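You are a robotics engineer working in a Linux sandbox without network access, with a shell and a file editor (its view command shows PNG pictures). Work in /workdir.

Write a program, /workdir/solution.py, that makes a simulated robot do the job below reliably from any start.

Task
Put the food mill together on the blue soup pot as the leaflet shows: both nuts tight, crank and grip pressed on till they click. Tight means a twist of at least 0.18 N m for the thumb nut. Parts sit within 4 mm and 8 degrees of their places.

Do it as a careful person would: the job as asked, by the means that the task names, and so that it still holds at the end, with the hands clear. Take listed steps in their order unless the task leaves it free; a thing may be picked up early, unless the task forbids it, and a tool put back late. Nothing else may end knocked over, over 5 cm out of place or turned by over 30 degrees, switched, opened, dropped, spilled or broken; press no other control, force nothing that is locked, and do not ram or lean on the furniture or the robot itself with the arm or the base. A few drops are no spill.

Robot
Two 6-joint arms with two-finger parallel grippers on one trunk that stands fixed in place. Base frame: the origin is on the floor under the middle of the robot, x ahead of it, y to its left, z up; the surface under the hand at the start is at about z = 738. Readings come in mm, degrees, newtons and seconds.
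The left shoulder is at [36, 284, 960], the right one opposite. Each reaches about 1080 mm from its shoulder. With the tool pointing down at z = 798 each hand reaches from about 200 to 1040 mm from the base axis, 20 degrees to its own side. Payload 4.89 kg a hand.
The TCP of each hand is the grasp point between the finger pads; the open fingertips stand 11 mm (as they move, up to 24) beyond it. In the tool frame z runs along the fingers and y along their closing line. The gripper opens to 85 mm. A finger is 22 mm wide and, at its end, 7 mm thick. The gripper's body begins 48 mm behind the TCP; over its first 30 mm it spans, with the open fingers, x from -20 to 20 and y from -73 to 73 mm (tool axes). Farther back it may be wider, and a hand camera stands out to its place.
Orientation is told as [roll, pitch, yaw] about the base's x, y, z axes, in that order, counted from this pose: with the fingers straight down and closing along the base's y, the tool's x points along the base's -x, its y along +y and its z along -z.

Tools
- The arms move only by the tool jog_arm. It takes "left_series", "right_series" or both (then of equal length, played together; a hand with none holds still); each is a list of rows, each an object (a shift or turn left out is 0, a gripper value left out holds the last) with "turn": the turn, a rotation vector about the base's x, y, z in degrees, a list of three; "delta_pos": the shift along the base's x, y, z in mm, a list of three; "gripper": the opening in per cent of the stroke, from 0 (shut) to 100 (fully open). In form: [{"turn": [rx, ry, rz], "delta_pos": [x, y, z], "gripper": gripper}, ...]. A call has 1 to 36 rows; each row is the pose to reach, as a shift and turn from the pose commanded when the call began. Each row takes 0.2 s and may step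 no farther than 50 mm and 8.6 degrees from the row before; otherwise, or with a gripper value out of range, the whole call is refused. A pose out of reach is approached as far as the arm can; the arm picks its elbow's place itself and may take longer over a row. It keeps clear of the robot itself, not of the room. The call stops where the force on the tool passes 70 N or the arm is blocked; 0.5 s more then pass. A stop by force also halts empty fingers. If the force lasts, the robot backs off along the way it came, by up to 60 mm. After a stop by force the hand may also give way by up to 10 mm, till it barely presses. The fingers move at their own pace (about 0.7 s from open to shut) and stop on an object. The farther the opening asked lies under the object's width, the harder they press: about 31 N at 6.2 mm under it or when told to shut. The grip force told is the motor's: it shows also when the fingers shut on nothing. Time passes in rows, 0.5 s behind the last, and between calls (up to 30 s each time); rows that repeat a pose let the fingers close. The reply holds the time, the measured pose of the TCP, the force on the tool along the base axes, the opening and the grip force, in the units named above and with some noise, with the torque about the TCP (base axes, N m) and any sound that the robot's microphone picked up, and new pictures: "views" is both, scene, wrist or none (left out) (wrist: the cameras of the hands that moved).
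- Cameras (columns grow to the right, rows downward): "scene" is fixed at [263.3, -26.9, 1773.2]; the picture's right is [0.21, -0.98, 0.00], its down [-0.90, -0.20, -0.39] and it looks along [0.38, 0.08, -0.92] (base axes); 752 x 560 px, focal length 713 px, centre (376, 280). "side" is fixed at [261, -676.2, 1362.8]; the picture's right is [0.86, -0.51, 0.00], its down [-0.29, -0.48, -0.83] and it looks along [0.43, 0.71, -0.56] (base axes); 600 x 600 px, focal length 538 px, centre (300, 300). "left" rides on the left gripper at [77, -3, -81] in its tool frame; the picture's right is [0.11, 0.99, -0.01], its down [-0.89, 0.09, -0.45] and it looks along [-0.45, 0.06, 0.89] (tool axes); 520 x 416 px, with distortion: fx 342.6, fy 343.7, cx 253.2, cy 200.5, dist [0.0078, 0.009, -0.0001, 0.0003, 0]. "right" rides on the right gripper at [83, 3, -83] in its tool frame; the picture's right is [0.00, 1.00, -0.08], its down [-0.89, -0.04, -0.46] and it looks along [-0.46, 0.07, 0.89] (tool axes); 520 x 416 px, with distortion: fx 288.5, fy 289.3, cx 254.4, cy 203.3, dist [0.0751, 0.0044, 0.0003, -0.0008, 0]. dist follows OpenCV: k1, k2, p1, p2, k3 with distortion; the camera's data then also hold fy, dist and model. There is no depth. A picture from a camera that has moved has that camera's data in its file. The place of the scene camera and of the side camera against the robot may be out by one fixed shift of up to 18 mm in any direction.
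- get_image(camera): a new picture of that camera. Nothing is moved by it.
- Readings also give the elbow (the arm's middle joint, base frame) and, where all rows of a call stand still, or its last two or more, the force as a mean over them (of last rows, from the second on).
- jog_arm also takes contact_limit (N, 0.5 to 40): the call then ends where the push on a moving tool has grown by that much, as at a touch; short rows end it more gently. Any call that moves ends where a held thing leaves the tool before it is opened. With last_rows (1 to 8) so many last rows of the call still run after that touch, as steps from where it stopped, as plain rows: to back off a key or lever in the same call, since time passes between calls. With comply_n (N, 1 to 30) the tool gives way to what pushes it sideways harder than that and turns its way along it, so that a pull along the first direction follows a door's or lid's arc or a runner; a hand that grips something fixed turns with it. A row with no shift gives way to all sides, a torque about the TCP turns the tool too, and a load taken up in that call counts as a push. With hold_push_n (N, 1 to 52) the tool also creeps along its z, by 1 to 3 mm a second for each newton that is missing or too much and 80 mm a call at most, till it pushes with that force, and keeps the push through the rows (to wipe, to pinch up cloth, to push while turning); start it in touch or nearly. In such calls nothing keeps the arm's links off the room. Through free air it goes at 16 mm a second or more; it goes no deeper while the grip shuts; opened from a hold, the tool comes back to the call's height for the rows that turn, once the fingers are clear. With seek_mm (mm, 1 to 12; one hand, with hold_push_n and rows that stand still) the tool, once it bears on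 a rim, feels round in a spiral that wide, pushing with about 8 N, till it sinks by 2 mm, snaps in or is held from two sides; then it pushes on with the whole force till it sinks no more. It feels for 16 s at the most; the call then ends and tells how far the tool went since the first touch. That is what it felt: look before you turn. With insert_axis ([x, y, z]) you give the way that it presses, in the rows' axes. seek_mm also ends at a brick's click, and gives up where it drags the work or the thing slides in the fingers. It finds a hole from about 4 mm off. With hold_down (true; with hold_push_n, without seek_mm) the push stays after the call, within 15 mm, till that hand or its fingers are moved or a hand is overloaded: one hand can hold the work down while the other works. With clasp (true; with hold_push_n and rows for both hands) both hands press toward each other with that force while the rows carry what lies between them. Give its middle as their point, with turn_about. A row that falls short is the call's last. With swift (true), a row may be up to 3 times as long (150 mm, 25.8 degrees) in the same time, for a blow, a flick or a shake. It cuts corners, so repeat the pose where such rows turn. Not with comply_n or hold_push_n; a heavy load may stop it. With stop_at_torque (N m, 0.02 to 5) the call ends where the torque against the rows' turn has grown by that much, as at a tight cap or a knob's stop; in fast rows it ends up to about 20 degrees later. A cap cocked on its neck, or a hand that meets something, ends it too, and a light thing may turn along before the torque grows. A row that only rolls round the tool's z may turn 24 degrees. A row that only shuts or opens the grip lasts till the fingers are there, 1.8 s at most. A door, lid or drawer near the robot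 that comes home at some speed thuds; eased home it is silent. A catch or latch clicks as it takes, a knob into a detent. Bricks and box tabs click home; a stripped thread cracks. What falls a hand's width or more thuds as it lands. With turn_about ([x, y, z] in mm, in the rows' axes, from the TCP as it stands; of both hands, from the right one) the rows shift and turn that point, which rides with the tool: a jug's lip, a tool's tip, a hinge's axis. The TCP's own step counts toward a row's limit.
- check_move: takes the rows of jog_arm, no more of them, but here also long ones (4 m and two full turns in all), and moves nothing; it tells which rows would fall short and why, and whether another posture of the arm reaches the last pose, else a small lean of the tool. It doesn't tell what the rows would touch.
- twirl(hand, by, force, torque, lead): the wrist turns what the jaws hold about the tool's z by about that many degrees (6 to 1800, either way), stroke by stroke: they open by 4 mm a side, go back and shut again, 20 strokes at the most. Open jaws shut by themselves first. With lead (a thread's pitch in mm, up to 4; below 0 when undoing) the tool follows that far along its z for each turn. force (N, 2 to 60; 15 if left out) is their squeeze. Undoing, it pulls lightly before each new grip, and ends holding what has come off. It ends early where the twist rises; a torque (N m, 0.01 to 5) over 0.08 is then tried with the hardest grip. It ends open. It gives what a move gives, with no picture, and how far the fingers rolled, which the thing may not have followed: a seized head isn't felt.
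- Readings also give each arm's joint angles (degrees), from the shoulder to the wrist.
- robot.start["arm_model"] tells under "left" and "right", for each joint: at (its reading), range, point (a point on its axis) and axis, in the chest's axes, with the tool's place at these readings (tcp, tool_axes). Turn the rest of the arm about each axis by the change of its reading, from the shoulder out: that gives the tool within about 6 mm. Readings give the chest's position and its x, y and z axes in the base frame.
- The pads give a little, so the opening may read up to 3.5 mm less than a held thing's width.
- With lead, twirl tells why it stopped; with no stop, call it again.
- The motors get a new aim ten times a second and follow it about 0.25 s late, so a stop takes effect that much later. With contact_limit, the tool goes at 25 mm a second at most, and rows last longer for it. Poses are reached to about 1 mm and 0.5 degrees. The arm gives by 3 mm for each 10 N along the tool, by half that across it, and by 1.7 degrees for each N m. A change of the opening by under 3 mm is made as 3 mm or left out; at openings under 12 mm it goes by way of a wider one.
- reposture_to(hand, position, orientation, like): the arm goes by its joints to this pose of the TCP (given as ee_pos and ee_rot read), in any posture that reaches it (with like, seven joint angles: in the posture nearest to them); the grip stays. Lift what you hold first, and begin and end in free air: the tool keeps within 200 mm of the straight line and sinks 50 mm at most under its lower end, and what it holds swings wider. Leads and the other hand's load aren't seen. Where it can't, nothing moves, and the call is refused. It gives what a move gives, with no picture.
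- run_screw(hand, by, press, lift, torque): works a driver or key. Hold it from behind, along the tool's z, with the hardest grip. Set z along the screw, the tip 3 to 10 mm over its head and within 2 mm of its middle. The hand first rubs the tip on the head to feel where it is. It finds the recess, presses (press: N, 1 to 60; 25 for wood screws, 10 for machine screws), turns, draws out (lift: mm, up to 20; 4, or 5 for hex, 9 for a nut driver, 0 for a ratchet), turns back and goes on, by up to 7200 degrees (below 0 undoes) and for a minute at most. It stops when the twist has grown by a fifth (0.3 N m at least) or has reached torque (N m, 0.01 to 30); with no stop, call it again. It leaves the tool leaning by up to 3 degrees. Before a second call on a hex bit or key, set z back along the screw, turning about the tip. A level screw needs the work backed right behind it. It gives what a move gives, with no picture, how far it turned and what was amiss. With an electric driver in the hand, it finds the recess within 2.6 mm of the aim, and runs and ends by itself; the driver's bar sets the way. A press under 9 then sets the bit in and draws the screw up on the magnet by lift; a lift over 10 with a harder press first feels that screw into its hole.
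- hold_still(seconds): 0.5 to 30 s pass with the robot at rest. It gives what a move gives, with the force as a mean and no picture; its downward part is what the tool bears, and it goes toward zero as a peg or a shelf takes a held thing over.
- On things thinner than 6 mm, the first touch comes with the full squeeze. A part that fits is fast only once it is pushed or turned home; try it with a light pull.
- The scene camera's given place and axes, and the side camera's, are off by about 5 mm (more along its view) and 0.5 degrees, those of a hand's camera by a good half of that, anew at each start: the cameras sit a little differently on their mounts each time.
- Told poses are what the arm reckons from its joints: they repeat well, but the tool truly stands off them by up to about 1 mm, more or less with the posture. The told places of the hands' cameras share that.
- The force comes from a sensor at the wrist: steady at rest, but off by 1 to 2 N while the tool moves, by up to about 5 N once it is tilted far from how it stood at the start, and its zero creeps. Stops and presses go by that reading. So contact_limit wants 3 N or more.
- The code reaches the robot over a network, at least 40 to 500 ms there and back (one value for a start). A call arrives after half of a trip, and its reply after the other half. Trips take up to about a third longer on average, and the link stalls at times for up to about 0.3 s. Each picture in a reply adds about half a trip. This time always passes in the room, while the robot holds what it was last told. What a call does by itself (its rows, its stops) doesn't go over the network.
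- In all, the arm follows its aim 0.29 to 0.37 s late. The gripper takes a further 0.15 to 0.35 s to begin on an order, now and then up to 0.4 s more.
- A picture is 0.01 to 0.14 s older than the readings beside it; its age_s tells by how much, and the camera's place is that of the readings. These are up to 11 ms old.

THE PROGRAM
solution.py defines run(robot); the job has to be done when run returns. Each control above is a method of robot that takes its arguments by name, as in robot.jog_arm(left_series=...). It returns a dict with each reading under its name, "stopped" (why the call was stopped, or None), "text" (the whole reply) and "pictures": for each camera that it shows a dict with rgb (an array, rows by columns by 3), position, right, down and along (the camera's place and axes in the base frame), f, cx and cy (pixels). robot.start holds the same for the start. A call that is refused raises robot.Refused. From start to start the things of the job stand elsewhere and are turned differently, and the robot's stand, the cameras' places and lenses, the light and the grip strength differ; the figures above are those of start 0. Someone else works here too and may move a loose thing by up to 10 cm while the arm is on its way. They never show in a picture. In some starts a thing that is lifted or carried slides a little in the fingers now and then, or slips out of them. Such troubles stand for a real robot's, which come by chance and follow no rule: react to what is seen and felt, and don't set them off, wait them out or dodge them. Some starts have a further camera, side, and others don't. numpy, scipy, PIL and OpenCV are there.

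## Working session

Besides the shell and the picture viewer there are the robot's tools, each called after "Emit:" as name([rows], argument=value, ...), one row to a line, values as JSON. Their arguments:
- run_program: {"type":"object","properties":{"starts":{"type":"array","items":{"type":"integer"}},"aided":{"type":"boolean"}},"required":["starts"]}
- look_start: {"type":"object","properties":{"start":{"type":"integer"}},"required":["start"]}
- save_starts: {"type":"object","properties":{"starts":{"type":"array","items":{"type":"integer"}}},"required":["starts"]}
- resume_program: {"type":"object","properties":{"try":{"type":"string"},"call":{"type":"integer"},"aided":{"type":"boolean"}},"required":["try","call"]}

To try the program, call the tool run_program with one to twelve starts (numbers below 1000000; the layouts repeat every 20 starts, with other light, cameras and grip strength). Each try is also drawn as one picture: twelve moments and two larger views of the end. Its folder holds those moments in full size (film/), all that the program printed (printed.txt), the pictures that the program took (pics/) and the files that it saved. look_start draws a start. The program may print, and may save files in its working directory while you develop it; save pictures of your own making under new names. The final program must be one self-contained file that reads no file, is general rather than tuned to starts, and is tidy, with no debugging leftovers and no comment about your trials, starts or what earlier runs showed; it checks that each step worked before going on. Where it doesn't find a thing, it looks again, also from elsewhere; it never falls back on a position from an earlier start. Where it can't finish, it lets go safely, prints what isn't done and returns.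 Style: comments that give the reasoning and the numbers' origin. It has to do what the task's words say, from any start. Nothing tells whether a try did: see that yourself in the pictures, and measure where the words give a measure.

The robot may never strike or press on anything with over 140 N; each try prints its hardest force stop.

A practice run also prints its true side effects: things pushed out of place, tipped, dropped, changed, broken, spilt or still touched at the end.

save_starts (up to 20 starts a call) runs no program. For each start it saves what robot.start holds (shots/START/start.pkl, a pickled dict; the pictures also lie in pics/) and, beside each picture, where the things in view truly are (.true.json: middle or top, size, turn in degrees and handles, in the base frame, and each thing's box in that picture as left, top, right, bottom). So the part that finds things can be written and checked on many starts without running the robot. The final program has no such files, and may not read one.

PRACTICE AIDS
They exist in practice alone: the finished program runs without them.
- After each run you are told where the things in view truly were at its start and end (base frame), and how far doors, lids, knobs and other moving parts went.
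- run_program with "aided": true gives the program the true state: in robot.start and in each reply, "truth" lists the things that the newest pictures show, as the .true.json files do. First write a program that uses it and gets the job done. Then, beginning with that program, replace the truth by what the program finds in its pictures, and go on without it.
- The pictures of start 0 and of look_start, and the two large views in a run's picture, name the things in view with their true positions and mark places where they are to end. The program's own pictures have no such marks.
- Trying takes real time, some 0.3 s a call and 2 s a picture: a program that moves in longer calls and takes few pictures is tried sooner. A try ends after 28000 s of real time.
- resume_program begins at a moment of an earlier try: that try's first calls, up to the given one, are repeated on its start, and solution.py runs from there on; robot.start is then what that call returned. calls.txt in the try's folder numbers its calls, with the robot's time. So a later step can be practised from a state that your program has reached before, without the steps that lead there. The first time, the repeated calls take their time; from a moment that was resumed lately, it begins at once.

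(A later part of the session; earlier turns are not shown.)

```bash
cd /workdir && cat src/30_view.py src/40_parts.py
```

```text
# --------------------------------------------------------------------------
# Pictures
# --------------------------------------------------------------------------

BINS = 8  # edge directions told apart over a half turn


def ramp(value, zero, one):
    return np.clip((value - zero) / (one - zero), 0, 1)


class View:
    """A picture without distortion, with the camera's pose; `usable` is 0 on the fingers."""

    def __init__(self, rgb, usable, K, told, arm):
        self.rgb, self.usable, self.K, self.told, self.arm = rgb, usable, K, told, arm

    @property
    def T(self):
        return self.told @ self.arm.mount_error

    @property
    def eye(self):
        return self.T[:3, 3]

    def without(self, hulls):
        """The view less what the convex sets of points cover, with a margin."""
        usable = self.usable.copy()
        for hull in np.int32(self.project(hulls).round()):
            cv2.fillConvexPoly(usable, cv2.convexHull(hull), 0)
        return View(self.rgb, cv2.erode(usable, np.ones((7, 7)), borderValue=0), self.K, self.told, self.arm)

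    def project(self, points):
        q = (points - self.eye) @ (self.T[:3, :3] @ self.K.T)
        return q[..., :2] / np.maximum(q[..., 2:], 1)

    def rays(self, pixels):
        return np.insert(np.array(pixels, float), 2, 1, -1) @ (self.T[:3, :3] @ np.linalg.inv(self.K)).T

    def on_level(self, pixels, z):
        rays = self.rays(pixels)
        return self.eye + rays * (z - self.eye[2]) / np.minimum(rays[..., 2:], -0.05)

    def cells(self, points, shifts=np.zeros(3)):
        """Rows and columns of the points under each shift; those out of view land on the unusable border."""
        M = self.T[:3, :3] @ self.K.T
        points, shifts = np.float32((points - self.eye) @ M), np.float32(shifts @ M)
        u, v, depth = (points[..., k] + shifts[..., k, None] for k in range(3))
        depth = np.maximum(depth, 1)
        return tuple(np.clip(a / depth + 0.5, 0, size - 1).astype(int)
                     for a, size in zip((v, u), self.usable.shape))

    def sees(self, points):
        return self.usable[self.cells(points)] > 0

    @cached_property
    def slopes(self):
        """Colour gradients; the root evens out grain and contrast between light and shade."""
        image = cv2.GaussianBlur(np.sqrt(np.float32(self.rgb) + 4), (0, 0), 0.7)
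        return cv2.Sobel(image, -1, 1, 0) / 8, cv2.Sobel(image, -1, 0, 1) / 8

    @cached_property
    def grain(self):
        """Most of a picture is plain, so its lower gradients are the camera's noise."""
        size = np.hypot(*(norm(s) for s in self.slopes))[self.usable > 0]
        return max(np.percentile(size, 40), 0.035) if size.size else 1.0

    @cached_property
    def edge_distance(self):
        """For each direction, the distance in pixels to the nearest edge that runs that way."""
        gx, gy = self.slopes
        found = cv2.Canny(*(np.int16(g * 100 / self.grain) for g in (gx, gy)), 180, 330, L2gradient=True)
        found = (found > 0) & (self.usable > 0)
        normal = np.arctan2(2 * (gx * gy).sum(2), (gx * gx - gy * gy).sum(2)) / (2 * np.pi) * BINS
        maps = np.array([cv2.distanceTransform(np.uint8(~(found & (abs(wrap(normal - k, BINS)) < 1.1))),
                                               cv2.DIST_L2, 3) for k in range(BINS)])
        return np.minimum(maps, 50).astype(np.float16)

    @cached_property
    def tints(self):
        """How well each pixel fits each colour, 0 to 1. Log ratios to the worktop's grey
        take out the camera's cast: red over blue is under 0.2 on steel and over 0.35 on wood."""
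        r, g, b = np.log((cv2.blur(np.float32(self.rgb), (3, 3)) + 4) / self.arm.white).transpose(2, 0, 1)
        grey = ramp(r - b, 0.4, 0.22)
        busy = cv2.blur(np.hypot(*(norm(s) for s in self.slopes)), (5, 5)) / self.grain
        tints = {'grey': grey,
                 'black': grey * ramp(g, -0.3, -0.7),
                 'speckled': ramp(r - b, 0.45, 0.27) * ramp(busy, 1.8, 4),
                 'red': ramp(r - g, 0.48, 0.75),
                 'brass': ramp(g - b, 0.35, 0.6) * ramp(r - g, 0.7, 0.5)}
        return {name: tint.astype(np.float16) for name, tint in tints.items()}

    def across(self, points, tangents):
        """Where model edges fall in the picture, and their normals there."""
        u = self.project(points)
        return u, unit(self.project(points + 0.1 * tangents) - u) @ [[0, 1], [-1, 0]]

    def directions(self, points, tangents):
        normals = self.across(points, tangents)[1]
        return np.round(np.arctan2(normals[..., 1], normals[..., 0]) / np.pi * BINS).astype(int) % BINS

    def match(self, points, tangents, reach):
        """Look up to `reach` pixels to each side of the model edges for a picture edge.

        Gives the pixels that each edge moves per mm of its point, the way to the
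        edge found, and a weight that is 0 where there is none.
        """
        u, n = self.across(points, tangents)
        gains = np.stack([((self.project(points + 0.01 * a) - u) * n).sum(1) / 0.01 for a in (X, Y, Z)], 1)
        steps = np.arange(-reach - 0.5, reach + 0.6, 0.5)
        probes = np.float32(u[:, None] + steps[:, None] * n[:, None])
        gx, gy = (cv2.remap(s, probes, None, cv2.INTER_CUBIC) for s in self.slopes)
        nx, ny = n[:, None, :1], n[:, None, 1:]
        size, askew = norm(gx * nx + gy * ny), norm(gx * ny - gy * nx)[:, 1:-1]
        before, here, after = size[:, :-2], size[:, 1:-1], size[:, 2:]
        peak = (here >= before) & (here > after) & (here > 2.2 * self.grain) & (askew < 0.6 * here)
        merit = peak * np.sqrt(here) * np.exp(-1.5 * (steps[1:-1] / reach) ** 2)
        best = np.arange(len(u)), merit.argmax(1)
        summit = 0.25 * (before - after) / np.minimum(before - 2 * here + after, -1e-6)
        weights = peak[best] * np.minimum(here[best] / (8 * self.grain), 1)
        return gains, peak[best] * (steps[1:-1][best[1]] + summit[best]), weights


def worktop_grey(views):
    """The worktop's colour in one camera: it fills most of what is less warm than the wood."""
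    pixels = np.concatenate([v.rgb[v.usable > 0][::20] for v in views]) + 4.0
    warmth = pixels[:, 0] / pixels[:, 2]
    return np.median(pixels[warmth <= np.median(warmth)], axis=0)


# --------------------------------------------------------------------------
# Finding and measuring parts: a coarse search with sketches of their
# outlines, then a least-squares fit of the whole outline in several views.
# --------------------------------------------------------------------------

COLOURS = {'pot': 'grey', 'hopper': 'grey', 'disc': 'speckled', 'paddle': 'grey', 'spring': 'speckled',
           'bar': 'black', 'nut': 'brass', 'crank': 'grey', 'grip': 'red'}

# Turns about the upright that the search tries, so that no outline is off by more than 4 mm.
# The round parts are found in any turn, and their handles and blades afterwards.
YAWS = {'bar': range(0, 180, 5), 'crank': range(0, 360, 12), 'grip': range(0, 360, 20)}
# How the parts lie on a level top, as turns from upright. The first is the usual way.
RESTS = {'pot': [0 * Y], 'hopper': [0 * Y], 'disc': [0 * Y, 156 * Y], 'paddle': [0 * Y],
         'spring': [0 * Y, 90 * Y], 'bar': [0 * Y], 'nut': [0 * Y, 90 * Y, 180 * Y],
         'crank': [0 * Y], 'grip': [81 * Y, 0 * Y]}


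class Part:
    def __init__(self, kind, T, scale):
        self.kind, self.mesh, self.T, self.scale = kind, MESHES[kind], T, scale

    def posed(self, T):
        return Part(self.kind, T, self.scale)

    def at(self, points):
        return apply(self.T, np.multiply(points, self.scale))

    def local(self, points):
        return apply(inv(self.T), points) / self.scale

    @property
    def centre(self):
        return self.at(self.mesh.centre)

    @property
    def radius(self):
        return self.mesh.radius * self.scale

    @property
    def cloud(self):
        return self.at(self.mesh.cloud)

    @property
    def tilt(self):
        return angle_between(self.T[:3, 2], Z)

    def sample(self):
        """A few points of the part's upper side, to judge how much of it a camera would see."""
        return self.at(self.mesh.sketch(self.local(self.centre + 400 * Z))[0][::2])

    def hides(self, eye, points):
        hidden = norm(np.cross(self.centre - eye, unit(points - eye))) < self.radius
        if hidden.any():
            hidden[hidden] = self.mesh.hides(self.local(eye), self.local(points[hidden]))
        return hidden

    def edges(self, view, others=()):
        """The outline as far as the view shows it: points, tangents, lengths, and its share of the whole."""
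        index = self.mesh.outline(self.local(view.eye))
        points = self.at(self.mesh.marks[index])
        tangents = self.mesh.tangents[index] @ self.T[:3, :3].T
        lengths = self.mesh.lengths[index] * norm(np.cross(tangents, unit(points - view.eye)))
        shown = view.sees(points)
        for other in others:
            shown &= ~other.hides(view.eye, points)
        return points[shown], tangents[shown], lengths[shown], lengths[shown].sum() / lengths.sum()

    def support(self, view, others=()):
        """The share of the shown outline that has an edge under it, and the share that is shown."""
        points, tangents, lengths, shown = self.edges(view, others)
        if shown < 0.05:
            return 0.0, 0.0
        _, offsets, weights = view.match(points, tangents, 2)
        return np.average(np.sqrt(weights) * (1 - offsets ** 2 / 8), weights=lengths), shown

    def likeness(self, view, shifts, slack, every=1):
        """How much the view looks like the part moved by each shift, and how much of it would show."""
        marks, tangents, _ = (a[::every] for a in self.mesh.sketch(self.local(view.eye)))
        points = self.at(marks)
        ways = view.directions(points, tangents @ self.T[:3, :3].T)
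        cells = view.cells(points, shifts)
        pixels = max(slack * view.K[0, 0] / norm(self.centre - view.eye), 1.6)
        along, athwart = (np.maximum(1 - np.float32(view.edge_distance[(w % BINS, *cells)]) ** 2 / pixels ** 2, 0)
                          for w in (ways, ways + BINS // 2))
        shown = view.usable[cells]
        # Edges athwart the outline count against it: in clutter there are edges in every direction.
        shape = ((along - 0.4 * athwart) * shown).sum(1) / np.maximum(shown.sum(1), 0.7 * len(marks))
        return shape * self.colour(view, shifts, every), shown.mean(1)

    def colour(self, view, shifts, every=1):
        """How well the part's colour fills its outline under each shift; glints and shade are allowed for."""
        cells = view.cells(self.at(self.mesh.sketch(self.local(view.eye))[2][::every]), shifts)
        shown = np.float32(view.usable[cells])
        return ramp((view.tints[COLOURS[self.kind]][cells] * shown).sum(1) / (shown.sum(1) + 0.1), -0.15, 0.7)


def fit(part, views, shift, turn, others=(), reaches=(5, 4, 3, 2, 2), axes=np.eye(3), calibrate=None):
    """Move the part till its outline lies on the edges in all views.

    `shift` and `turn` tell how far the pose given may be off, along and about each of the `axes`.
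    With an arm to `calibrate`, the kit's scale and that camera's seat are fitted too.
    """
    part, total = part.posed(part.T), np.zeros(13)
    free = np.r_[0.05, 2, 2, 5, 0.3, 0.3, 0.3] if calibrate else np.zeros(7)  # as the task tells them
    spans = np.r_[np.broadcast_to(shift, 3), np.broadcast_to(turn, 3), free]
    for reach in reaches:
        rows, offsets, weights = [np.zeros((0, 13))], [[]], [[]]
        for view in views:
            points, tangents, lengths, shown = part.edges(view, others)
            if shown < 0.05:
                continue
            gains, offset, weight = view.match(points, tangents, reach)
            camera = view.T[:3, :3]
            rows.append(np.c_[gains @ axes, np.radians(np.cross(points - part.centre, gains)) @ axes,
                              ((points - part.T[:3, 3]) * gains).sum(1),
                              -gains @ camera, np.radians(np.cross(gains, points - view.eye)) @ camera])
            offsets.append(offset)
            weights.append(weight * lengths / 3)  # a clear edge 3 mm long is good to about a pixel
        J, offsets, weights = (np.concatenate(a) for a in (rows, offsets, weights))
        J, step = J * spans, np.zeros(13)
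        for leeway in np.array([0.7, 0.4, 0.25]) * reach:
            trust = weights / (1 + ((offsets - J @ step) / leeway) ** 2)
            step = np.linalg.solve(J.T * trust @ J + np.eye(13), J.T @ (trust * offsets) - total)
        total += step
        step = step * spans
        part.T = shifted(turned(part.T, axes @ step[3:6], part.centre), axes @ step[:3])
        if calibrate:
            part.scale *= 1 + step[6]
            change = pose(step[7:10], rot(step[10:]))
            calibrate.mount_error = calibrate.mount_error @ change
    return part


def verdict(part, views, others=()):
    """0 to 1: how sure the views together are that the part is there."""
    marks, weights = [], []
    for view in views:
        share, shown = part.support(view, others)
        if shown > 0.15:
            marks.append(share * part.colour(view, np.zeros((1, 3)))[0])
            weights.append(shown)
    return np.dot(marks, weights) / max(sum(weights) + 0.1, 0.8)


def scan(part, view, yaws):
    """The likeliest poses in one view of a part that lies as this one does, as (score, part)."""
    height, width = view.usable.shape
    ends = view.on_level([(0, 0), (width, 0), (0, height), (width, height)], part.centre[2])
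    ends = np.clip(ends, view.eye - 400, view.eye + 400)
    spots = np.mgrid[[slice(ends[:, k].min(), ends[:, k].max(), 3) for k in (0, 1)]].reshape(2, -1).T
    spots = np.insert(spots, 2, part.centre[2], axis=1)
    cells = view.cells(spots)
    if part.kind in ('pot', 'hopper'):  # hollow: their middles tell nothing
        spots = spots[cv2.dilate(view.usable, np.ones((61, 61)))[cells] * cells[0] * cells[1] > 0]
    else:
        coloured = cv2.blur(np.float32(view.tints[COLOURS[part.kind]]) * view.usable, (11, 11))
        near_edge = view.edge_distance[(slice(None), *cells)].min(0) * norm(spots - view.eye) < 16 * view.K[0, 0]
        spots = spots[(coloured[cells] > 0.35) & near_edge & view.sees(spots)]
    found = []
    tiles = (spots[:, :2] // (0.27 * (view.eye[2] - part.centre[2]))) @ [1000, 1]  # 15 degrees of view
    for tile in np.unique(tiles):
        here = spots[tiles == tile]
        middle = here.mean(0)
        for yaw in yaws:
            trial = part.posed(shifted(turned(part.T, Z * yaw, part.centre), middle - part.centre))
            shifts = here - middle
            shifts = shifts[np.argsort(-trial.likeness(view, shifts, 4.5, every=4)[0])[:40]]
            scores = trial.likeness(view, shifts, 4.5)[0]
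            found.append((scores.max(), trial.posed(shifted(trial.T, shifts[scores.argmax()]))))
    return found


def settle(part, views, table):
    """Take a rough pose close enough for `fit`, by trying ever smaller shifts and turns."""
    views = sorted((v for v in views if v.sees(part.cloud).mean() > 0.4),
                   key=lambda v: norm(v.eye - part.centre))[:4]
    rng = np.random.default_rng(0)

    def best_of(poses, size, slack):
        shifts = np.r_[np.zeros((1, 3)), rng.normal(0, size, (120, 3))]
        results = []
        for trial in map(part.posed, poses):
            scores, shown = np.transpose([trial.likeness(v, shifts, slack) for v in views], (1, 0, 2))
            scores = (scores * shown).sum(0) / (shown.sum(0) + 0.01)
            foot = trial.cloud[:, 2].min() + shifts[:, 2] - table
            scores -= 0.02 * np.maximum(abs(foot - 5) - 7, 0)  # it rests on the table or on a board
            results.append((scores.max(), shifted(trial.T, shifts[scores.argmax()])))
        return part.posed(max(results, key=lambda r: r[0])[1])

    if not views:
        return part
    for size in (4.0, 3.0, 2.0, 1.2):
        if part.kind in ('pot', 'hopper', 'paddle') and size > 1.5:
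            part = best_of([part.T @ upright(0, yaw) for yaw in range(0, 360, 6)], size / 2, 1 + size)
        sway = np.degrees(2.2 * size / part.radius) * (Z if part.kind == 'pot' else np.ones(3))
        turns = rng.normal(0, 1, (28, 3)) * sway * np.linspace(0, 1, 28)[:, None] ** 0.5
        part = best_of([turned(part.T, turn, part.cloud.mean(0)) for turn in turns], size, 0.7 + 0.7 * size)
    return part


def measure(part, views, others=()):
    """Fit a loose part both as lying flat and as leaning, as it may on a board's edge.

    Outlines tell a small lean poorly, so flat wins unless a lean fits clearly better.
    """
    lean = swing(Z, part.T[:3, 2])
    rest = min((norm(turn) for turn in RESTS[part.kind]), key=lambda tilt: abs(tilt - part.tilt))
    flat, half = (part.posed(turned(part.T, k * unit(lean) * (rest - part.tilt), part.centre)) for k in (1, 0.5))
    flat = fit(flat, views, 5, (0.2, 0.2, 10), others)
    if part.kind == 'bar':  # it leans only lengthwise, and its black flanks would feign a roll
        fits = [flat, fit(flat, views, 5, (0.1, 10, 10), others, (9, 6, 4, 3, 2), flat.T[:3, :3])]
    else:
        fits = [flat] + [fit(p, views, 5, 10, others, (3, 3, 2, 2)) for p in (flat, half, part)]
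    marks = [verdict(p, views, others) for p in fits]
    best = np.argmax(marks) if max(marks) > marks[0] + 0.02 else 0
    return marks[best], fits[best]


def resting(part, turn, level):
    """The part, turned from upright, with its lowest point on the level."""
    part = part.posed(pose(0, rot(turn)))
    return part.posed(shifted(part.T, Z * (level - part.cloud[:, 2].min())))


def overlap(part, other):
    """Whether two parts would take up the same room."""
    if norm(part.centre - other.centre) > part.radius + other.radius:
        return False
    return np.mean(cKDTree(other.cloud[:, :2]).query(part.cloud[:, :2])[0] < 3) > 0.5


def search(kind, scales, views, table, others=(), rests=1):
    """The best match for a kind of part in the views, clear of the others, as (verdict, part)."""
    found = []
    for scale, turn, view in itertools.product(scales, RESTS[kind][:rests], views):
        model = resting(Part(kind, np.eye(4), scale), turn, table + 6)
        found += scan(model, view, YAWS.get(kind, range(0, 360, 20 if turn.any() else 240)))
    best, tried = (0.0, None), []
    for _, part in sorted(found, key=lambda f: -f[0]):
        if any(norm(part.centre - t.centre) < 10 and gap(part.T, t.T)[1] < 130 for t in tried):
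            continue
        if any(overlap(part, other) for other in others):
            continue
        tried.append(part)
        mark, part = measure(settle(part, views, table), views, others)
        if mark > best[0] and not any(overlap(part, other) for other in others):
            best = mark, part
        if len(tried) >= (2 if best[0] > 0.7 else 8):
            break
    return best
```

```bash
cd /workdir && cat src/50_arm.py src/60_room.py src/70_plan.py
```

```text
# --------------------------------------------------------------------------
# Arms
# --------------------------------------------------------------------------

DOWN = np.diag([-1.0, 1.0, -1.0])  # the tool's axes at roll = pitch = yaw = 0
STROKE = 85.0
# From the robot's arm model: TCP to wrist, wrist to the forearm's end along and across
# the arm's plane. Upper arm and forearm make 817; 808 keeps the elbow bent by 17 degrees.
HAND_LENGTH, WRIST_ALONG, WRIST_ACROSS, STRETCH = 242.0, 100.0, 134.0, 808.0
ROLL_LIMIT = 168.0  # the last joint ends at 175
JOINT_RADIUS = 80.0  # the wrist joints' housings stand out by 60 to 70


class Setback(Exception):
    """A step went wrong in a way that a fresh look may mend."""


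def fingertip(width):
    """How far the tips stand beyond the TCP: they swing on 57 mm links, from 10 to 24 mm."""
    return np.sqrt(57 ** 2 - (width / 2 - 5) ** 2) - 33.2


def hand_boxes(width):
    """The hand as boxes (low corner, high corner) in the tool frame, fingers first."""
    inner, tip = width / 2, fingertip(width)
    finger = np.array([[(-11, inner, tip - 10), (11, inner + 9, tip)],
                       [(-11, inner, tip - 38), (11, inner + 15, tip - 10)],
                       [(-19, inner, -60), (19, inner + 34, tip - 38)]])
    mirrored = np.sort(finger * [1, -1, 1], axis=1)
    rest = [[(-20, -73, -100), (20, 73, -48)], [(-40, -40, -190), (40, 40, -70)],
            [(40, -25, -125), (105, 25, -68)]]  # knuckles, body, camera
    return np.concatenate([finger, mirrored, rest])


def corners(boxes):
    return np.stack([boxes[:, pick, [0, 1, 2]] for pick in itertools.product((0, 1), repeat=3)], 1)


class Arm:
    def __init__(self, robot, side):
        self.robot, self.side = robot, side
        self.sign = 1 if side == 'left' else -1
        self.base = np.add(robot.start['chest position'], robot.start['arm_model'][side]['point'][0])
        self.heard = []
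        self.read(robot.start)
        self.aim = self.T
        picture = robot.start['pictures'][side]
        self.mount = inv(self.T) @ self.told_camera(picture)
        self.mount_error = np.eye(4)  # in the camera's own frame; found on the pot
        self.white = None  # the worktop's colour in this camera
        self.held = None  # the part in the fingers, posed in the tool's frame
        self.taken_at = None  # the tool's pose when it took that part
        self.view = self.view_of(picture)
        self.park = pose([310, 300 * self.sign, self.base[2] + 110], DOWN)

    def read(self, reply):
        def value(name):
            return np.array(reply[f'{self.side}_{name}'], float)
        axes = Rotation.from_euler('xyz', value('ee_rot'), degrees=True).as_matrix() @ DOWN
        self.T = pose(value('ee_pos'), axes)
        self.force, self.torque, self.width = value('ft_force'), value('torque'), float(value('width'))
        if reply.get('heard'):
            self.heard.append(str(reply['heard']))
        return reply['stopped']

    def load_at(self, T):
        return self.held.posed(T @ self.held.T)

    # ---- camera

    @staticmethod
    def told_camera(picture):
        axes = np.c_[picture['right'], picture['down'], picture['along']]
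        return pose(picture['position'], Rotation.from_matrix(axes).as_matrix())

    def look(self):
        self.view = self.view_of(self.robot.get_image(camera=self.side)['pictures'][self.side])
        if self.held:
            self.remeasure_held()
        return self.view

    def remeasure_held(self):
        """Find how the part sits in the fingers now, and blank it out of the view.

        Between the pads it can only slide, or swivel about their closing line; the hopper also sags.
        One picture tells distance poorly, so a slide is believed only where it fits clearly better.
        """
        part, views, axes = self.load_at(self.T), [self.view], self.T[:3, :3]
        sag = 5 if part.kind == 'hopper' else 0.5
        fits = (fit(part, views, (0.7, 0.5, 0.15), (sag, 3, 1), axes=axes),
                fit(part, views, (4, 0.5, 4), (sag, 10, 1), reaches=(14, 10, 7, 5, 3, 2, 2), axes=axes))
        stayed, slid = (p.support(self.view)[0] for p in fits)
        part = fits[int(slid > stayed + 0.06)]
        self.held.T = inv(self.T) @ part.T
        self.view = self.view.without(part.at(part.mesh.faces))

    def preview(self, T):
        """The last view, carried to a tool pose: it tells what would be in sight from there."""
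        return View(None, self.view.usable, self.view.K, T @ self.mount, self)

    def view_of(self, picture):
        K = np.array([[picture['f'], 0, picture['cx']],
                      [0, picture.get('fy', picture['f']), picture['cy']], [0, 0, 1]])
        lens = np.array(picture.get('dist', np.zeros(5)), float)
        rgb = cv2.undistort(np.ascontiguousarray(picture['rgb']), K, lens)
        usable = np.uint8(cv2.undistort(np.full(rgb.shape[:2], 255, np.uint8), K, lens) == 255)
        view = View(rgb, usable, K, self.told_camera(picture), self)
        return view.without(apply(self.T, corners(hand_boxes(self.width)[:7])))

    def viewpoint(self, target, distance, yaw, pitch, roll=0.0):
        """The tool pose that has the target in the middle of the picture."""
        axes = rot(Z * yaw) @ rot(X * roll) @ rot(Y * pitch) @ DOWN
        return pose(target - axes @ apply(self.mount, Z * distance), axes)

    # ---- kinematics

    def posture(self, T):
        """For a tool pose: shoulder-to-wrist distance, last joint's angle, the wrist's three joints."""
        wrist = T[:3, 3] - HAND_LENGTH * T[:3, 2]
        out = wrist - self.base
        aside = np.degrees(np.arcsin(min(WRIST_ACROSS / norm(out[:2]), 1)))
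        across = rot(Z * (bearing(out) + self.sign * aside)) @ Y
        along = unit(np.cross(T[:3, 2], across))
        middle = wrist - WRIST_ALONG * along
        end = middle + self.sign * WRIST_ACROSS * across
        roll = np.degrees(np.arctan2(-along @ T[:3, 1], -along @ T[:3, 0]))
        return norm(end - self.base), roll, np.array([wrist, middle, end])

    def strain(self, T):
        """A cost for the pose: it grows toward the joints' limits and across the other arm's side."""
        stretch, roll, (_, middle, end) = self.posture(T)
        flat_wrist = abs(unit(end - middle) @ T[:3, 2])  # the wrist is singular at 1
        across = -self.sign * T[1, 3]
        if not 260 < stretch <= STRETCH or abs(roll) > ROLL_LIMIT or flat_wrist > 0.8 or across > 300:
            return np.inf
        return (8 * ramp(stretch, STRETCH - 25, STRETCH) + abs(roll) / 60 + 5 * ramp(abs(roll), 140, ROLL_LIMIT)
                + 6 * ramp(across, -100, 300) + angle_between(T[:3, 2], -Z) ** 2 / 250)

    def drawn_in(self, T):
        """The pose, brought level toward the shoulder as far as the reach demands."""
        for _ in range(4):
            stretch, _, joints = self.posture(T)
            T = shifted(T, unit((self.base - joints[2]) * [1, 1, 0]) * max(stretch - STRETCH - 3, 0))
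        return T

    def line(self, A, B, step=35.0):
        """Rows from A to B that turn the wrist the way round that its last joint allows."""
        def split(T):
            lean = swing(-Z, T[:3, 2])
            _, roll, joints = self.posture(T)
            near = bearing(joints[2] - self.base) + roll
            return np.r_[T[:3, 3], lean, near + wrap(bearing(rot(-lean) @ -T[:3, 0]) - near)]
        a, b = split(A), split(B)
        d = b - a
        count = max(1, int(np.ceil(max(norm(d[:3]) / step, (norm(d[3:6]) + abs(d[6])) / 7.5))))
        return [self.drawn_in(pose(q[:3], rot(q[3:6]) @ rot(Z * q[6]) @ DOWN))
                for q in np.linspace(a, b, count + 1)[1:]]

    # ---- motion

    def jog(self, poses, width=None, loaded=False, **options):
        """Run through the poses; gives the reason for a stop, or None.

        Rows count from the commanded pose, which is not told, so it is kept in `aim`.
        """
        for first in range(0, len(poses), 36):
            batch = poses[first:first + 36]
            rows = [{'delta_pos': (T[:3, 3] - self.aim[:3, 3]).tolist(),
                     'turn': rotvec(T[:3, :3] @ self.aim[:3, :3].T).tolist()} for T in batch]
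            if width is not None:
                rows[0]['gripper'] = float(np.clip(100 * width / STROKE, 0, 100))
            stopped = self.read(self.robot.jog_arm(**{f'{self.side}_series': rows}, **options))
            distance, angle = gap(batch[-1], self.T)
            if stopped or 'hold_push_n' in options or (not loaded and (distance > 3 or angle > 2)):
                self.aim = self.T
            else:
                self.aim = between(batch[-1], self.T, 0 if loaded else 0.3)
            if stopped:
                return stopped
        return None

    def go(self, *poses, width=None, step=35.0):
        """Move through free air, on straight lines from pose to pose."""
        rows = [T for A, B in zip((self.aim, *poses), poses) for T in self.line(A, B, step)]
        stopped = self.jog(rows, width)
        if stopped:
            raise Setback(stopped)

    def feel(self, T, limit=4.0, step=3.0):
        """Move slowly toward the pose; tells whether something was touched on the way."""
        return bool(self.jog(self.line(self.aim, T, step), contact_limit=limit))

    def fingers(self, width):
        self.jog([self.aim] * 3, width, loaded=True)

    def twirl(self, **options):
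        stopped = self.read(self.robot.twirl(hand=self.side, **options))
        self.aim = self.T
        return stopped

    def rest(self, seconds=0.5):
        self.read(self.robot.hold_still(seconds=seconds))


# --------------------------------------------------------------------------
# The room: what the arms must keep clear of
# --------------------------------------------------------------------------

BOARD = 11.0  # the chopping boards are 10 to 11 thick


def find_wall(views, table):
    """The wall on the left as (point, normal), or None. A dark gap runs between it and the worktop."""
    best, wall = 0.25, None
    for yaw in np.arange(-12, 12.1, 0.5):
        axes = rot(Z * yaw)
        grid = np.mgrid[-350:350:20, 430:800:2, :1].T[0] @ axes.T + [650, 0, table]
        depth, count = 0, 0
        for view in views:
            here, *sides = (view.cells(grid + side * axes[:, 1]) for side in (0, -14, 14))
            plain = np.prod([view.usable[c] * (view.tints['grey'][c] > 0.1) for c in sides], axis=0)
            beside = np.min([view.rgb[c][..., 1] for c in sides], axis=0)
            depth += (plain * ramp(beside / (view.rgb[here][..., 1] + 1.0), 1.05, 1.4)).sum(1)
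            count += plain.sum(1)
        scores = depth / (count + 15)
        if scores.max() > best:
            best, wall = scores.max(), (grid[scores.argmax()].mean(0), -axes[:, 1])
    return wall


def print_in_space(views):
    """Points of print and other fine pattern, each found in two views and placed where their rays cross."""
    sift = cv2.SIFT_create()
    seen = [(v, *sift.detectAndCompute(v.rgb[..., 1].copy(), v.usable)) for v in views]
    seen = sorted((s for s in seen if len(s[1]) > 1), key=lambda s: -len(s[1]))[:10]
    points = []
    for (a, spots_a, looks_a), (b, spots_b, looks_b) in itertools.combinations(seen, 2):
        for m, rival in cv2.BFMatcher().knnMatch(looks_a, looks_b, k=2):
            if m.distance < 0.8 * rival.distance:
                u, v = unit(a.rays(spots_a[m.queryIdx].pt)), unit(b.rays(spots_b[m.trainIdx].pt))
                s, t = np.linalg.lstsq(np.c_[u, -v], b.eye - a.eye, rcond=None)[0]
                if angle_between(u, v) > 8 and s > 100 and norm(a.eye + s * u - b.eye - t * v) < 2.5:
                    points.append(a.eye + s * u)
    return np.reshape(points, (-1, 3))


def find_leaflet(views, table, beyond):
    """The leaflet that leans behind the pot, as a grid of points by height and width; None if not found."""
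    points = print_in_space(views)
    points = points[(points[:, 2] > table + 15) & (points[:, 0] > beyond)]
    if len(points) < 12:
        return None
    best = np.zeros(len(points), bool)
    for a, b, c in np.random.default_rng(0).choice(points, (500, 3)):
        normal = unit(np.cross(b - a, c - a))
        on = abs((points - a) @ normal) < 4
        if abs(normal[0]) > 0.6 and on.sum() > best.sum():
            best = on
    if best.sum() < 12:
        return None
    middle = points[best].mean(0)
    normal = np.linalg.svd(points[best] - middle, full_matrices=False)[2][2]
    across = unit(np.cross(Z, normal))
    up = np.cross(normal, across)
    low, high = np.percentile((points[best] - middle) @ across, [0.5, 99.5])
    unseen = max(385 - (high - low), 35)  # its print is 350 wide with 35 of margin; it stands 270 high
    heights, widths = np.arange(0, 271, 10), np.arange(low - unseen, high + unseen, 10)
    return middle + ((table + heights - middle[2]) / up[2])[:, None, None] * up + widths[:, None] * across


def board_points(views, centre, table, parts, half=90):
    """Points on the tops of the boards around a place, wherever most views that show it show wood."""
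    points = np.mgrid[-half:half:3, -half:half:3, :1].reshape(3, -1).T + [*centre[:2], table + BOARD]
    votes = np.zeros(len(points))
    for view in views:
        shown = view.sees(points)
        for part in parts:
            shown[shown] = ~part.hides(view.eye, points[shown])
        votes += shown * (0.4 - view.tints['grey'][view.cells(points)])
    return points[votes > 0]


class Room:
    """The worktop, the walls and the leaflet."""

    ROOMY = 25.0  # more clearance than this is not told apart

    def __init__(self, table, wall, leaflet):
        self.table = table
        self.walls = [] if wall is None else [wall]
        self.points = np.zeros((0, 3))
        if leaflet is not None:
            self.points = leaflet.reshape(-1, 3)
            forward = unit((leaflet[0, 0] - leaflet[-1, 0]) * [1, 1, 0])
            self.walls.append((leaflet[-1, 0], forward))  # the back wall is somewhere behind its top
        self.leaflet = cKDTree(self.points)

    def obstacles(self, parts):
        return np.concatenate([self.points] + [part.cloud for part in parts])

    def from_walls(self, points):
        return min([((points - point) @ normal).min() for point, normal in self.walls], default=np.inf)

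    def from_hand(self, T, width, points):
        """The least distance of the points from the hand; all but the fingers' ends get 5 mm more room."""
        boxes, points = hand_boxes(width), apply(inv(T), points)
        near = (points > boxes.min((0, 1)) - self.ROOMY) & (points < boxes.max((0, 1)) + self.ROOMY)
        points = points[near.all(1)]
        outside = norm(np.maximum(np.maximum(boxes[:, :1] - points, points - boxes[:, 1:]), 0))
        return (outside - 5 * (boxes[:, 1:, 0] > 11)).min(initial=self.ROOMY)

    def clearance(self, arm, T, width, points):
        """The least distance of hand and wrist from the points and the walls; 0 on the worktop."""
        hand, joints = apply(T, corners(hand_boxes(width))), arm.posture(T)[2]
        if hand[:6, :, 2].min() < self.table + 0.3:
            return 0.0
        around_joints = min(norm(points[::5] - joints[:, None]).min(initial=np.inf), self.from_walls(joints),
                            joints[:, 2].min() - self.table - BOARD)
        return min(self.from_hand(T, width, points), self.from_walls(hand) - 15, around_joints - JOINT_RADIUS,
                   hand[6:, :, 2].min() - self.table - BOARD)


# --------------------------------------------------------------------------
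# Choosing arm and grasp
# --------------------------------------------------------------------------

# Where the pads take a part: height on its axis, how far that lies inside the pads' tips,
# the lowest that a finger's corner may come, and the part's width there.
HOLDS = {'disc': (13, 7, 5, 14), 'paddle': (73, 12, 30, 10), 'spring': (16, 8, 3, 17.6),
         'bar': (5.5, 4, 1.5, 26), 'nut': (9.5, 6, 2.5, 26.5), 'crank': (10, 7, 2, 24),
         'grip': (29.5, 6.5, 0, 27.6)}
SPARE_TO_TAKE, SPARE_TO_LEAVE = 12.0, 8.0  # opening beyond the part's width
APPROACH = 45.0  # the last straight stretch to a part, which takes the fingers clear of it

Grasp = namedtuple('Grasp', 'T width cost')  # T: the tool in the part's frame
Plan = namedtuple('Plan', 'cost arm grasp goal')


def rim_grasps(part):
    """Pinches of the pot's or the hopper's wall, 19 mm deep; the hopper's slopes by 17.5 degrees."""
    radius, height, slope = (73.7, 76, 0) if part.kind == 'pot' else (78.8, 60, 17.5)
    for spin, flip, lean in itertools.product(range(0, 360, 10), (90, -90), (0, 15, -15)):
        T = (upright(0, spin) @ pose(np.multiply((radius, 0, height), part.scale), rot(Y * slope) @ rot(X * lean))
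             @ upright(0, flip) @ pose(4 * Z, DOWN))
        yield Grasp(T, 3.0, abs(lean) / 3 + 2 * (1 + np.sin(np.radians(spin))))  # best near the handle's weight


def grasps(part):
    """All ways to hold a part: turned about its axis, and leaning about the fingers' closing line."""
    if part.kind not in HOLDS:
        yield from rim_grasps(part)
        return
    height, depth, floor, width = np.multiply(HOLDS[part.kind], part.scale)
    spins, places = ((0, 180), (0, 25, -25)) if part.kind == 'bar' else (range(0, 360, 15), (0,))
    leans = [lean for lean in range(-140, 141, 10) if abs(lean) <= max(50, part.tilt + 10)]
    for spin, x, lean, shy in itertools.product(spins, places, leans, (0, 2.5)):
        axes = rot(Z * spin) @ rot(Y * lean) @ DOWN
        lowest = height + depth * axes[2, 2] - 11 * abs(axes[2, 0])
        point = np.array([x, 0, height + max(floor - lowest, 0) * (abs(lean) < 60)])
        T = pose(point - (fingertip(width) - depth + shy) * axes[:, 2], axes)
        yield Grasp(T, width, abs(lean) / 4 + abs(x) / 5 + 3 * shy)


def pose_cost(room, arm, T, width, points, boards=np.zeros((0, 3))):
    """The cost of working at a pose, which the hand reaches from above and then along its own axis."""
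    cost = arm.strain(T)
    if cost == np.inf:
        return cost
    least = room.clearance(arm, T, width, points)
    if least < 1.5:
        return np.inf
    back = T @ pose(-APPROACH * Z)
    for before in (between(T, back, 0.5), back, shifted(T, 30 * Z), shifted(back, 50 * Z)):
        if room.clearance(arm, before, width, points) < 1.5:
            return np.inf
    # Shade can pass for wood, so a board in the way makes a pose dear but does not rule it out.
    return cost + 10 * ramp(least, 5, 1.5) + 40 * ramp(room.from_hand(T, width, boards - 2 * Z), 2.5, 0)


def best_plan(room, arms, part, goals, parts, boards, square=False):
    """The cheapest way to take the part and bring it to one of the goals, given as (cost, pose).

    With `square`, the tool's axis has to be the part's. None if there is no way.
    """
    with_part = room.obstacles(parts)
    without_part = room.obstacles([p for p in parts if p is not part])
    known = {}

    def place_cost(arm, T, width):
        key = arm.side, (T.round(2) + 0.0).tobytes()
        if key not in known:
            slant = angle_between((T @ arm.mount)[:3, 2], -Z)  # a camera aims best from above
            known[key] = pose_cost(room, arm, T, width + SPARE_TO_LEAVE, without_part) + 12 * ramp(slant, 40, 90)
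        return known[key]

    options = [(grasp.cost + arm.strain(part.T @ grasp.T), arm, grasp) for grasp in grasps(part) for arm in arms
               if (part.T @ grasp.T)[2, 2] < -0.4 and (grasp.T[2, 2] < -0.999 or not square)]
    best = Plan(np.inf, None, None, None)
    for bound, arm, grasp in sorted(options, key=lambda option: option[0]):
        if bound >= best.cost:
            break
        costs = [cost + place_cost(arm, goal @ grasp.T, grasp.width) for cost, goal in goals]
        if bound + min(costs) < best.cost:
            cost = grasp.cost + min(costs) + pose_cost(room, arm, part.T @ grasp.T, opening(grasp), with_part, boards)
            if cost < best.cost:
                best = Plan(cost, arm, grasp, int(np.argmin(costs)))
    return best if best.arm else None


def opening(grasp):
    return max(grasp.width + SPARE_TO_TAKE, 22)
```

```bash
cd /workdir && cat src/80_bench.py
```

```text
# --------------------------------------------------------------------------
# The bench: keeping track of where everything is, and moving among it
# --------------------------------------------------------------------------

TABLE_GUESS = 738.0  # as the task tells it, good to a centimetre; the pot gives the true height
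SURE, LIKELY = 0.55, 0.45  # true parts get verdicts from 0.6 up, look-alikes in one picture up to 0.5


class Bench:
    def __init__(self, robot):
        self.arms = [Arm(robot, 'left'), Arm(robot, 'right')]
        self.room = Room(TABLE_GUESS, None, None)
        self.built, self.loose = [], []  # the mill from the pot up, and the parts still lying about
        self.overviews = []

    @property
    def parts(self):
        return self.built + self.loose

    @property
    def ring(self):
        """The pot, or the hopper once it is on: the mill's place is read from its wide rim."""
        return self.built[:2][-1]

    def others(self, part):
        return [p for p in self.parts if p is not part]

    # ---- moving about

    def use(self, arm):
        """Park the other arm, so that this one has the bench to itself."""
        for other in self.arms:
            if other is not arm and gap(other.T, other.park)[0] > 5:
                self.travel(other, other.park)
        return arm

    def nearer_arm(self, point):
        return self.use(min(self.arms, key=lambda arm: norm(point - arm.base)))

    def above(self, arm, T):
        """The pose, raised till hand and load are over the tallest part, wherever that may have been put."""
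        ceiling = max([p.cloud[:, 2].max() for p in self.parts] + [self.room.table + 100]) + 15
        lowest = apply(T, corners(hand_boxes(arm.width)))[..., 2].min()
        if arm.held:
            lowest = min(lowest, arm.load_at(T).cloud[:, 2].min())
        return shifted(T, Z * max(ceiling - lowest, 0))

    def free_room(self, arm, T, points):
        least = self.room.clearance(arm, T, arm.width, points)
        if arm.held:
            load = arm.load_at(T).cloud[::10]
            least = min(least, self.room.from_walls(load), self.room.leaflet.query(load)[0].min())
        return least

    def travel(self, arm, T, width=None):
        """Up, across and down. Where the straight way is tight, the hand turns nearer the robot."""
        A, B = self.above(arm, arm.aim), self.above(arm, T)
        points, routes = self.room.obstacles(self.parts), []
        middle = between(A, B, 0.5)[:3, 3] * [1, 0.7, 1]
        for spot in (None, middle + [-70, 0, 20], middle + [-140, 0, 60]):
            stops = [A, B] if spot is None else [A, pose(spot, A[:3, :3]), pose(spot, B[:3, :3]), B]
            rows = [arm.drawn_in(self.above(arm, R)) for leg in zip(stops, stops[1:]) for R in arm.line(*leg)]
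            room = [self.free_room(arm, R, points) for R in [A] + rows]
            routes.append((min(room), rows))
            if min(room) >= min(15, room[0] - 1, room[-1] - 1):
                break
        arm.go(A, *max(routes, key=lambda route: route[0])[1], T, width=width, step=45)

    # ---- looking

    def look_from(self, arm, choices, points, blockers, count=1):
        """Views of the points from the best of the choices, (cost, pose) each; a second is 35 degrees off the first."""
        obstacles, target, rated = self.room.obstacles(self.parts), points.mean(0), []
        for cost, T in choices:
            cost += arm.strain(T) + gap(arm.T, T)[1] / 40
            if cost < np.inf:
                view = arm.preview(T)
                shown = view.sees(points)
                for part in blockers:
                    shown &= ~part.hides(view.eye, points)
                rated.append((cost + 40 * (1 - shown.mean()), T, view.eye - target))
        views = []
        for _ in range(count):
            def total(choice):
                return choice[0] + sum(max(35 - angle_between(choice[2], v.eye - target), 0) for v in views)
            T = next((T for _, T, _ in sorted(rated, key=total) if self.free_room(arm, T, obstacles) > 15), None)
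            if T is None:
                raise Setback('there is no room to look')
            self.travel(arm, T)
            views.append(arm.look())
        return views

    def look_at(self, arm, points, distance, blockers, count=1, low=False):
        """Look with an empty hand; only where things have just been seen may it go `low` among them."""
        target, choices = points.mean(0), []
        heading = bearing(target - arm.base)
        for more, yaw, pitch, roll in itertools.product((0, 50, 120), (0, -45, 45, -90, 90), (10, -10, -30),
                                                        (-20, 0, 20)):
            T = arm.viewpoint(target, distance + more, heading + yaw, pitch, roll)
            if T[2, 3] < self.room.table + 360:
                choices.append((more / 8 - pitch / 8, T if low else self.above(arm, T)))
        return self.look_from(arm, choices, points, blockers, count)

    def look_past_load(self, arm, T, part):
        """Two views of a part of the mill with the hand turned as it will be at T.

        What error is left in the camera's seat is then the same for the part and for the load.
        """
        choices = [(norm(np.array([x, y])) / 12, self.above(arm, shifted(T, [x, y, 0])))
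                   for x, y in itertools.product(range(-120, 121, 30), repeat=2)]
        return self.look_from(arm, choices, part.sample(), self.others(part), 2)

    def move(self, part, T):
        """Note a new pose; the whole mill goes along with its ring."""
        change = T @ inv(part.T)
        for p in self.built if part is self.ring else [part]:
            p.T = change @ p.T

    def follow(self, part, views, shift=(3, 3, 0.1), turn=(0.05, 0.05, 2)):
        """Refit a part in new views; False if they show that it is no longer there."""
        others = self.others(part)
        if sum(part.edges(v, others)[3] for v in views) < (0.15 if part is self.ring else 0.5):
            return True
        found = fit(part, views, shift, turn, others, (7, 5, 3, 2, 2))
        shares, shown = np.transpose([found.support(v, others) for v in views])
        if shares @ shown <= LIKELY * shown.sum():
            return False
        self.move(part, found.T)
        return True

    def hunt(self, kind, others, level, near=None, views=()):
        """Search the views, then look around `near`, then all over the bench, till the part is seen."""
        pot = self.built[0]
        places = [np.array([pot.T[0, 3] + x, y, level]) for x in (-220, -60, 100, 240) for y in range(-480, 481, 192)]
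        if near is None:
            places.sort(key=lambda p: sum(v.sees(p) for v in self.overviews) - p[0] / 1000)
        else:
            around = [near + 70 * rot(Z * yaw)[0] for yaw in (60, 180, 300)]
            places = [near] + around + sorted(places, key=lambda p: norm(p - near))
        while True:
            for rests in {1, len(RESTS[kind])}:
                mark, part = search(kind, [pot.scale], views, level, others, rests)
                if mark > LIKELY:
                    yield part
            if not places:
                raise Setback(f'the {kind} is nowhere to be seen')
            place = places.pop(0)
            try:
                views = self.look_at(self.nearer_arm(place), place[None], 320, others)
            except Setback:
                views = []

    def find_mill(self, views=()):
        """The pot has been moved, with whatever is on it."""
        ring = self.ring
        found = next(self.hunt(ring.kind, self.loose, ring.T[2, 3] - 5, ring.centre, views))
        self.move(ring, upright([*found.T[:2, 3], ring.T[2, 3]], bearing(found.T[:3, 0])))

    def check_around(self, place, views, shift):
        """Make sure that the parts near a place are still where they were."""
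        for part in [self.ring] + self.loose:
            if norm(part.centre - place) < part.radius + 220 and not self.follow(part, views, shift):
                if part is self.ring:
                    self.find_mill(views)
                    continue
                mark, found = search(part.kind, [part.scale], views, self.room.table, self.others(part))
                if mark > SURE:
                    part.T = found.T

    def inspect(self, part):
        """Measure a loose part from close by. Gives the views, or None if it is not there."""
        arm, others = self.nearer_arm(part.centre), self.others(part)
        views = self.look_at(arm, part.sample(), 135 + part.radius, others, 2, low=True)
        found = max((measure(p, views, others) for p in (part, settle(part, views, self.room.table))),
                    key=lambda result: result[0])[1]
        if min(verdict(found, [view], others) for view in views) < 0.3 or verdict(found, views, others) < SURE:
            return None
        part.T = found.T
        return views

    def locate(self, part):
        """Find a loose part where it was or wherever it has got to; gives the boards' points around it."""
        place, others = part.centre, self.others(part)
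        wide = self.look_at(self.nearer_arm(place), part.sample(), 300, others)
        self.check_around(place, wide, (3, 3, 0.1))
        views = self.inspect(part)
        sightings = self.hunt(part.kind, others, self.room.table, place)
        while not views:
            part.T = next(sightings).T
            views = self.inspect(part)
        for other in self.loose:
            if other is not part and norm(other.centre - part.centre) < other.radius + part.radius + 50:
                self.follow(other, views + wide, 3)
        return board_points(views + wide, part.centre, self.room.table, self.parts)

    # ---- the first look round

    def sweep(self, arm, stations):
        """Views from 340 over the worktop, above everything on it; a station is (x, y outward, roll outward)."""
        views = []
        for x, y, roll in stations:
            axes = rot(X * roll * arm.sign) @ rot(Y * 12) @ DOWN
            arm.go(pose([x, y * arm.sign, self.room.table + 340] - axes @ arm.mount[:3, 3], axes), width=STROKE)
            views.append(arm.look())
        return views

    def find_pot(self, views):
        for x in (600, 780, 420, None):
            mark, pot = search('pot', (0.94, 0.98, 1.02), views, self.room.table - 5)
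            if mark > SURE:
                return pot.posed(upright(pot.T[:3, 3], bearing(pot.T[:3, 0])))
            if x is None:
                raise Setback('the pot is nowhere to be seen')
            views = [view for arm in self.arms for view in self.sweep(self.use(arm), [(x, 200, 0), (x, 30, 0)])]

    def calibrate(self, arm, pot):
        """Find how the camera sits on its hand, and the kit's scale, from seven views round the pot."""
        for _ in range(3):
            rim, views = pot.at([0, 0, 70]), []
            for distance, yaw, pitch, roll in ((230, 0, 20, 0), (330, 0, -25, 0), (230, -85, 0, 20),
                                               (230, -85, -15, -10), (210, 0, -10, 0), (230, 85, -15, 10),
                                               (230, 85, 10, -20)):
                self.travel(arm, arm.viewpoint(rim, distance, bearing(rim - arm.base) + yaw, pitch, roll))
                views.append(arm.look())
            pot = fit(pot, views, 10, (0.1, 0.1, 10), reaches=(16, 12, 9, 6, 4, 3, 2, 2), calibrate=arm)
            if min(pot.support(view)[0] for view in views) > SURE:
                return pot, views
            arm.mount_error = np.eye(4)  # the views disagree: the pot was moved meanwhile
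            pot = self.find_pot(views[-2:])
        raise Setback('the views of the pot do not agree')

    def survey(self, kinds):
        left, right = self.arms
        for arm in self.arms:
            arm.go(arm.park, width=STROKE)
        for arm in (right, left):
            views = self.sweep(self.use(arm), [(490, 280, 14), (700, 270, 14), (700, 90, 0), (490, 90, 0)])
            arm.white = worktop_grey(views)
            self.overviews += views
        first, views = self.calibrate(left, self.find_pot(self.overviews))
        wall = (find_wall(self.overviews[4:], first.T[2, 3])
                or find_wall(self.sweep(left, [(550, 300, 35)]), first.T[2, 3]))
        pot, more = self.calibrate(self.use(right), first)
        # The cameras' figures for scale and height err independently, so their mean is better.
        pot.scale, pot.T[2, 3] = (pot.scale + first.scale) / 2, (pot.T[2, 3] + first.T[2, 3]) / 2
        table = pot.T[2, 3]
        self.room = Room(table, wall, find_leaflet(self.overviews + views + more, table, pot.T[0, 3] + 60))
        self.built = [pot.posed(upright(pot.T[:3, 3], bearing(pot.T[:3, 0])))]

        missing = []
        for kind in sorted(kinds, key=lambda k: -MESHES[k].radius):  # large ones first: they explain most edges
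            mark, part = search(kind, [pot.scale], self.overviews, table, self.parts)
            if mark > SURE:
                self.loose.append(part)
            else:
                missing.append(kind)
        for kind in missing:
            for part in self.hunt(kind, self.parts, table):
                self.loose.append(part)
                if self.inspect(part):
                    break
                self.loose.remove(part)
```

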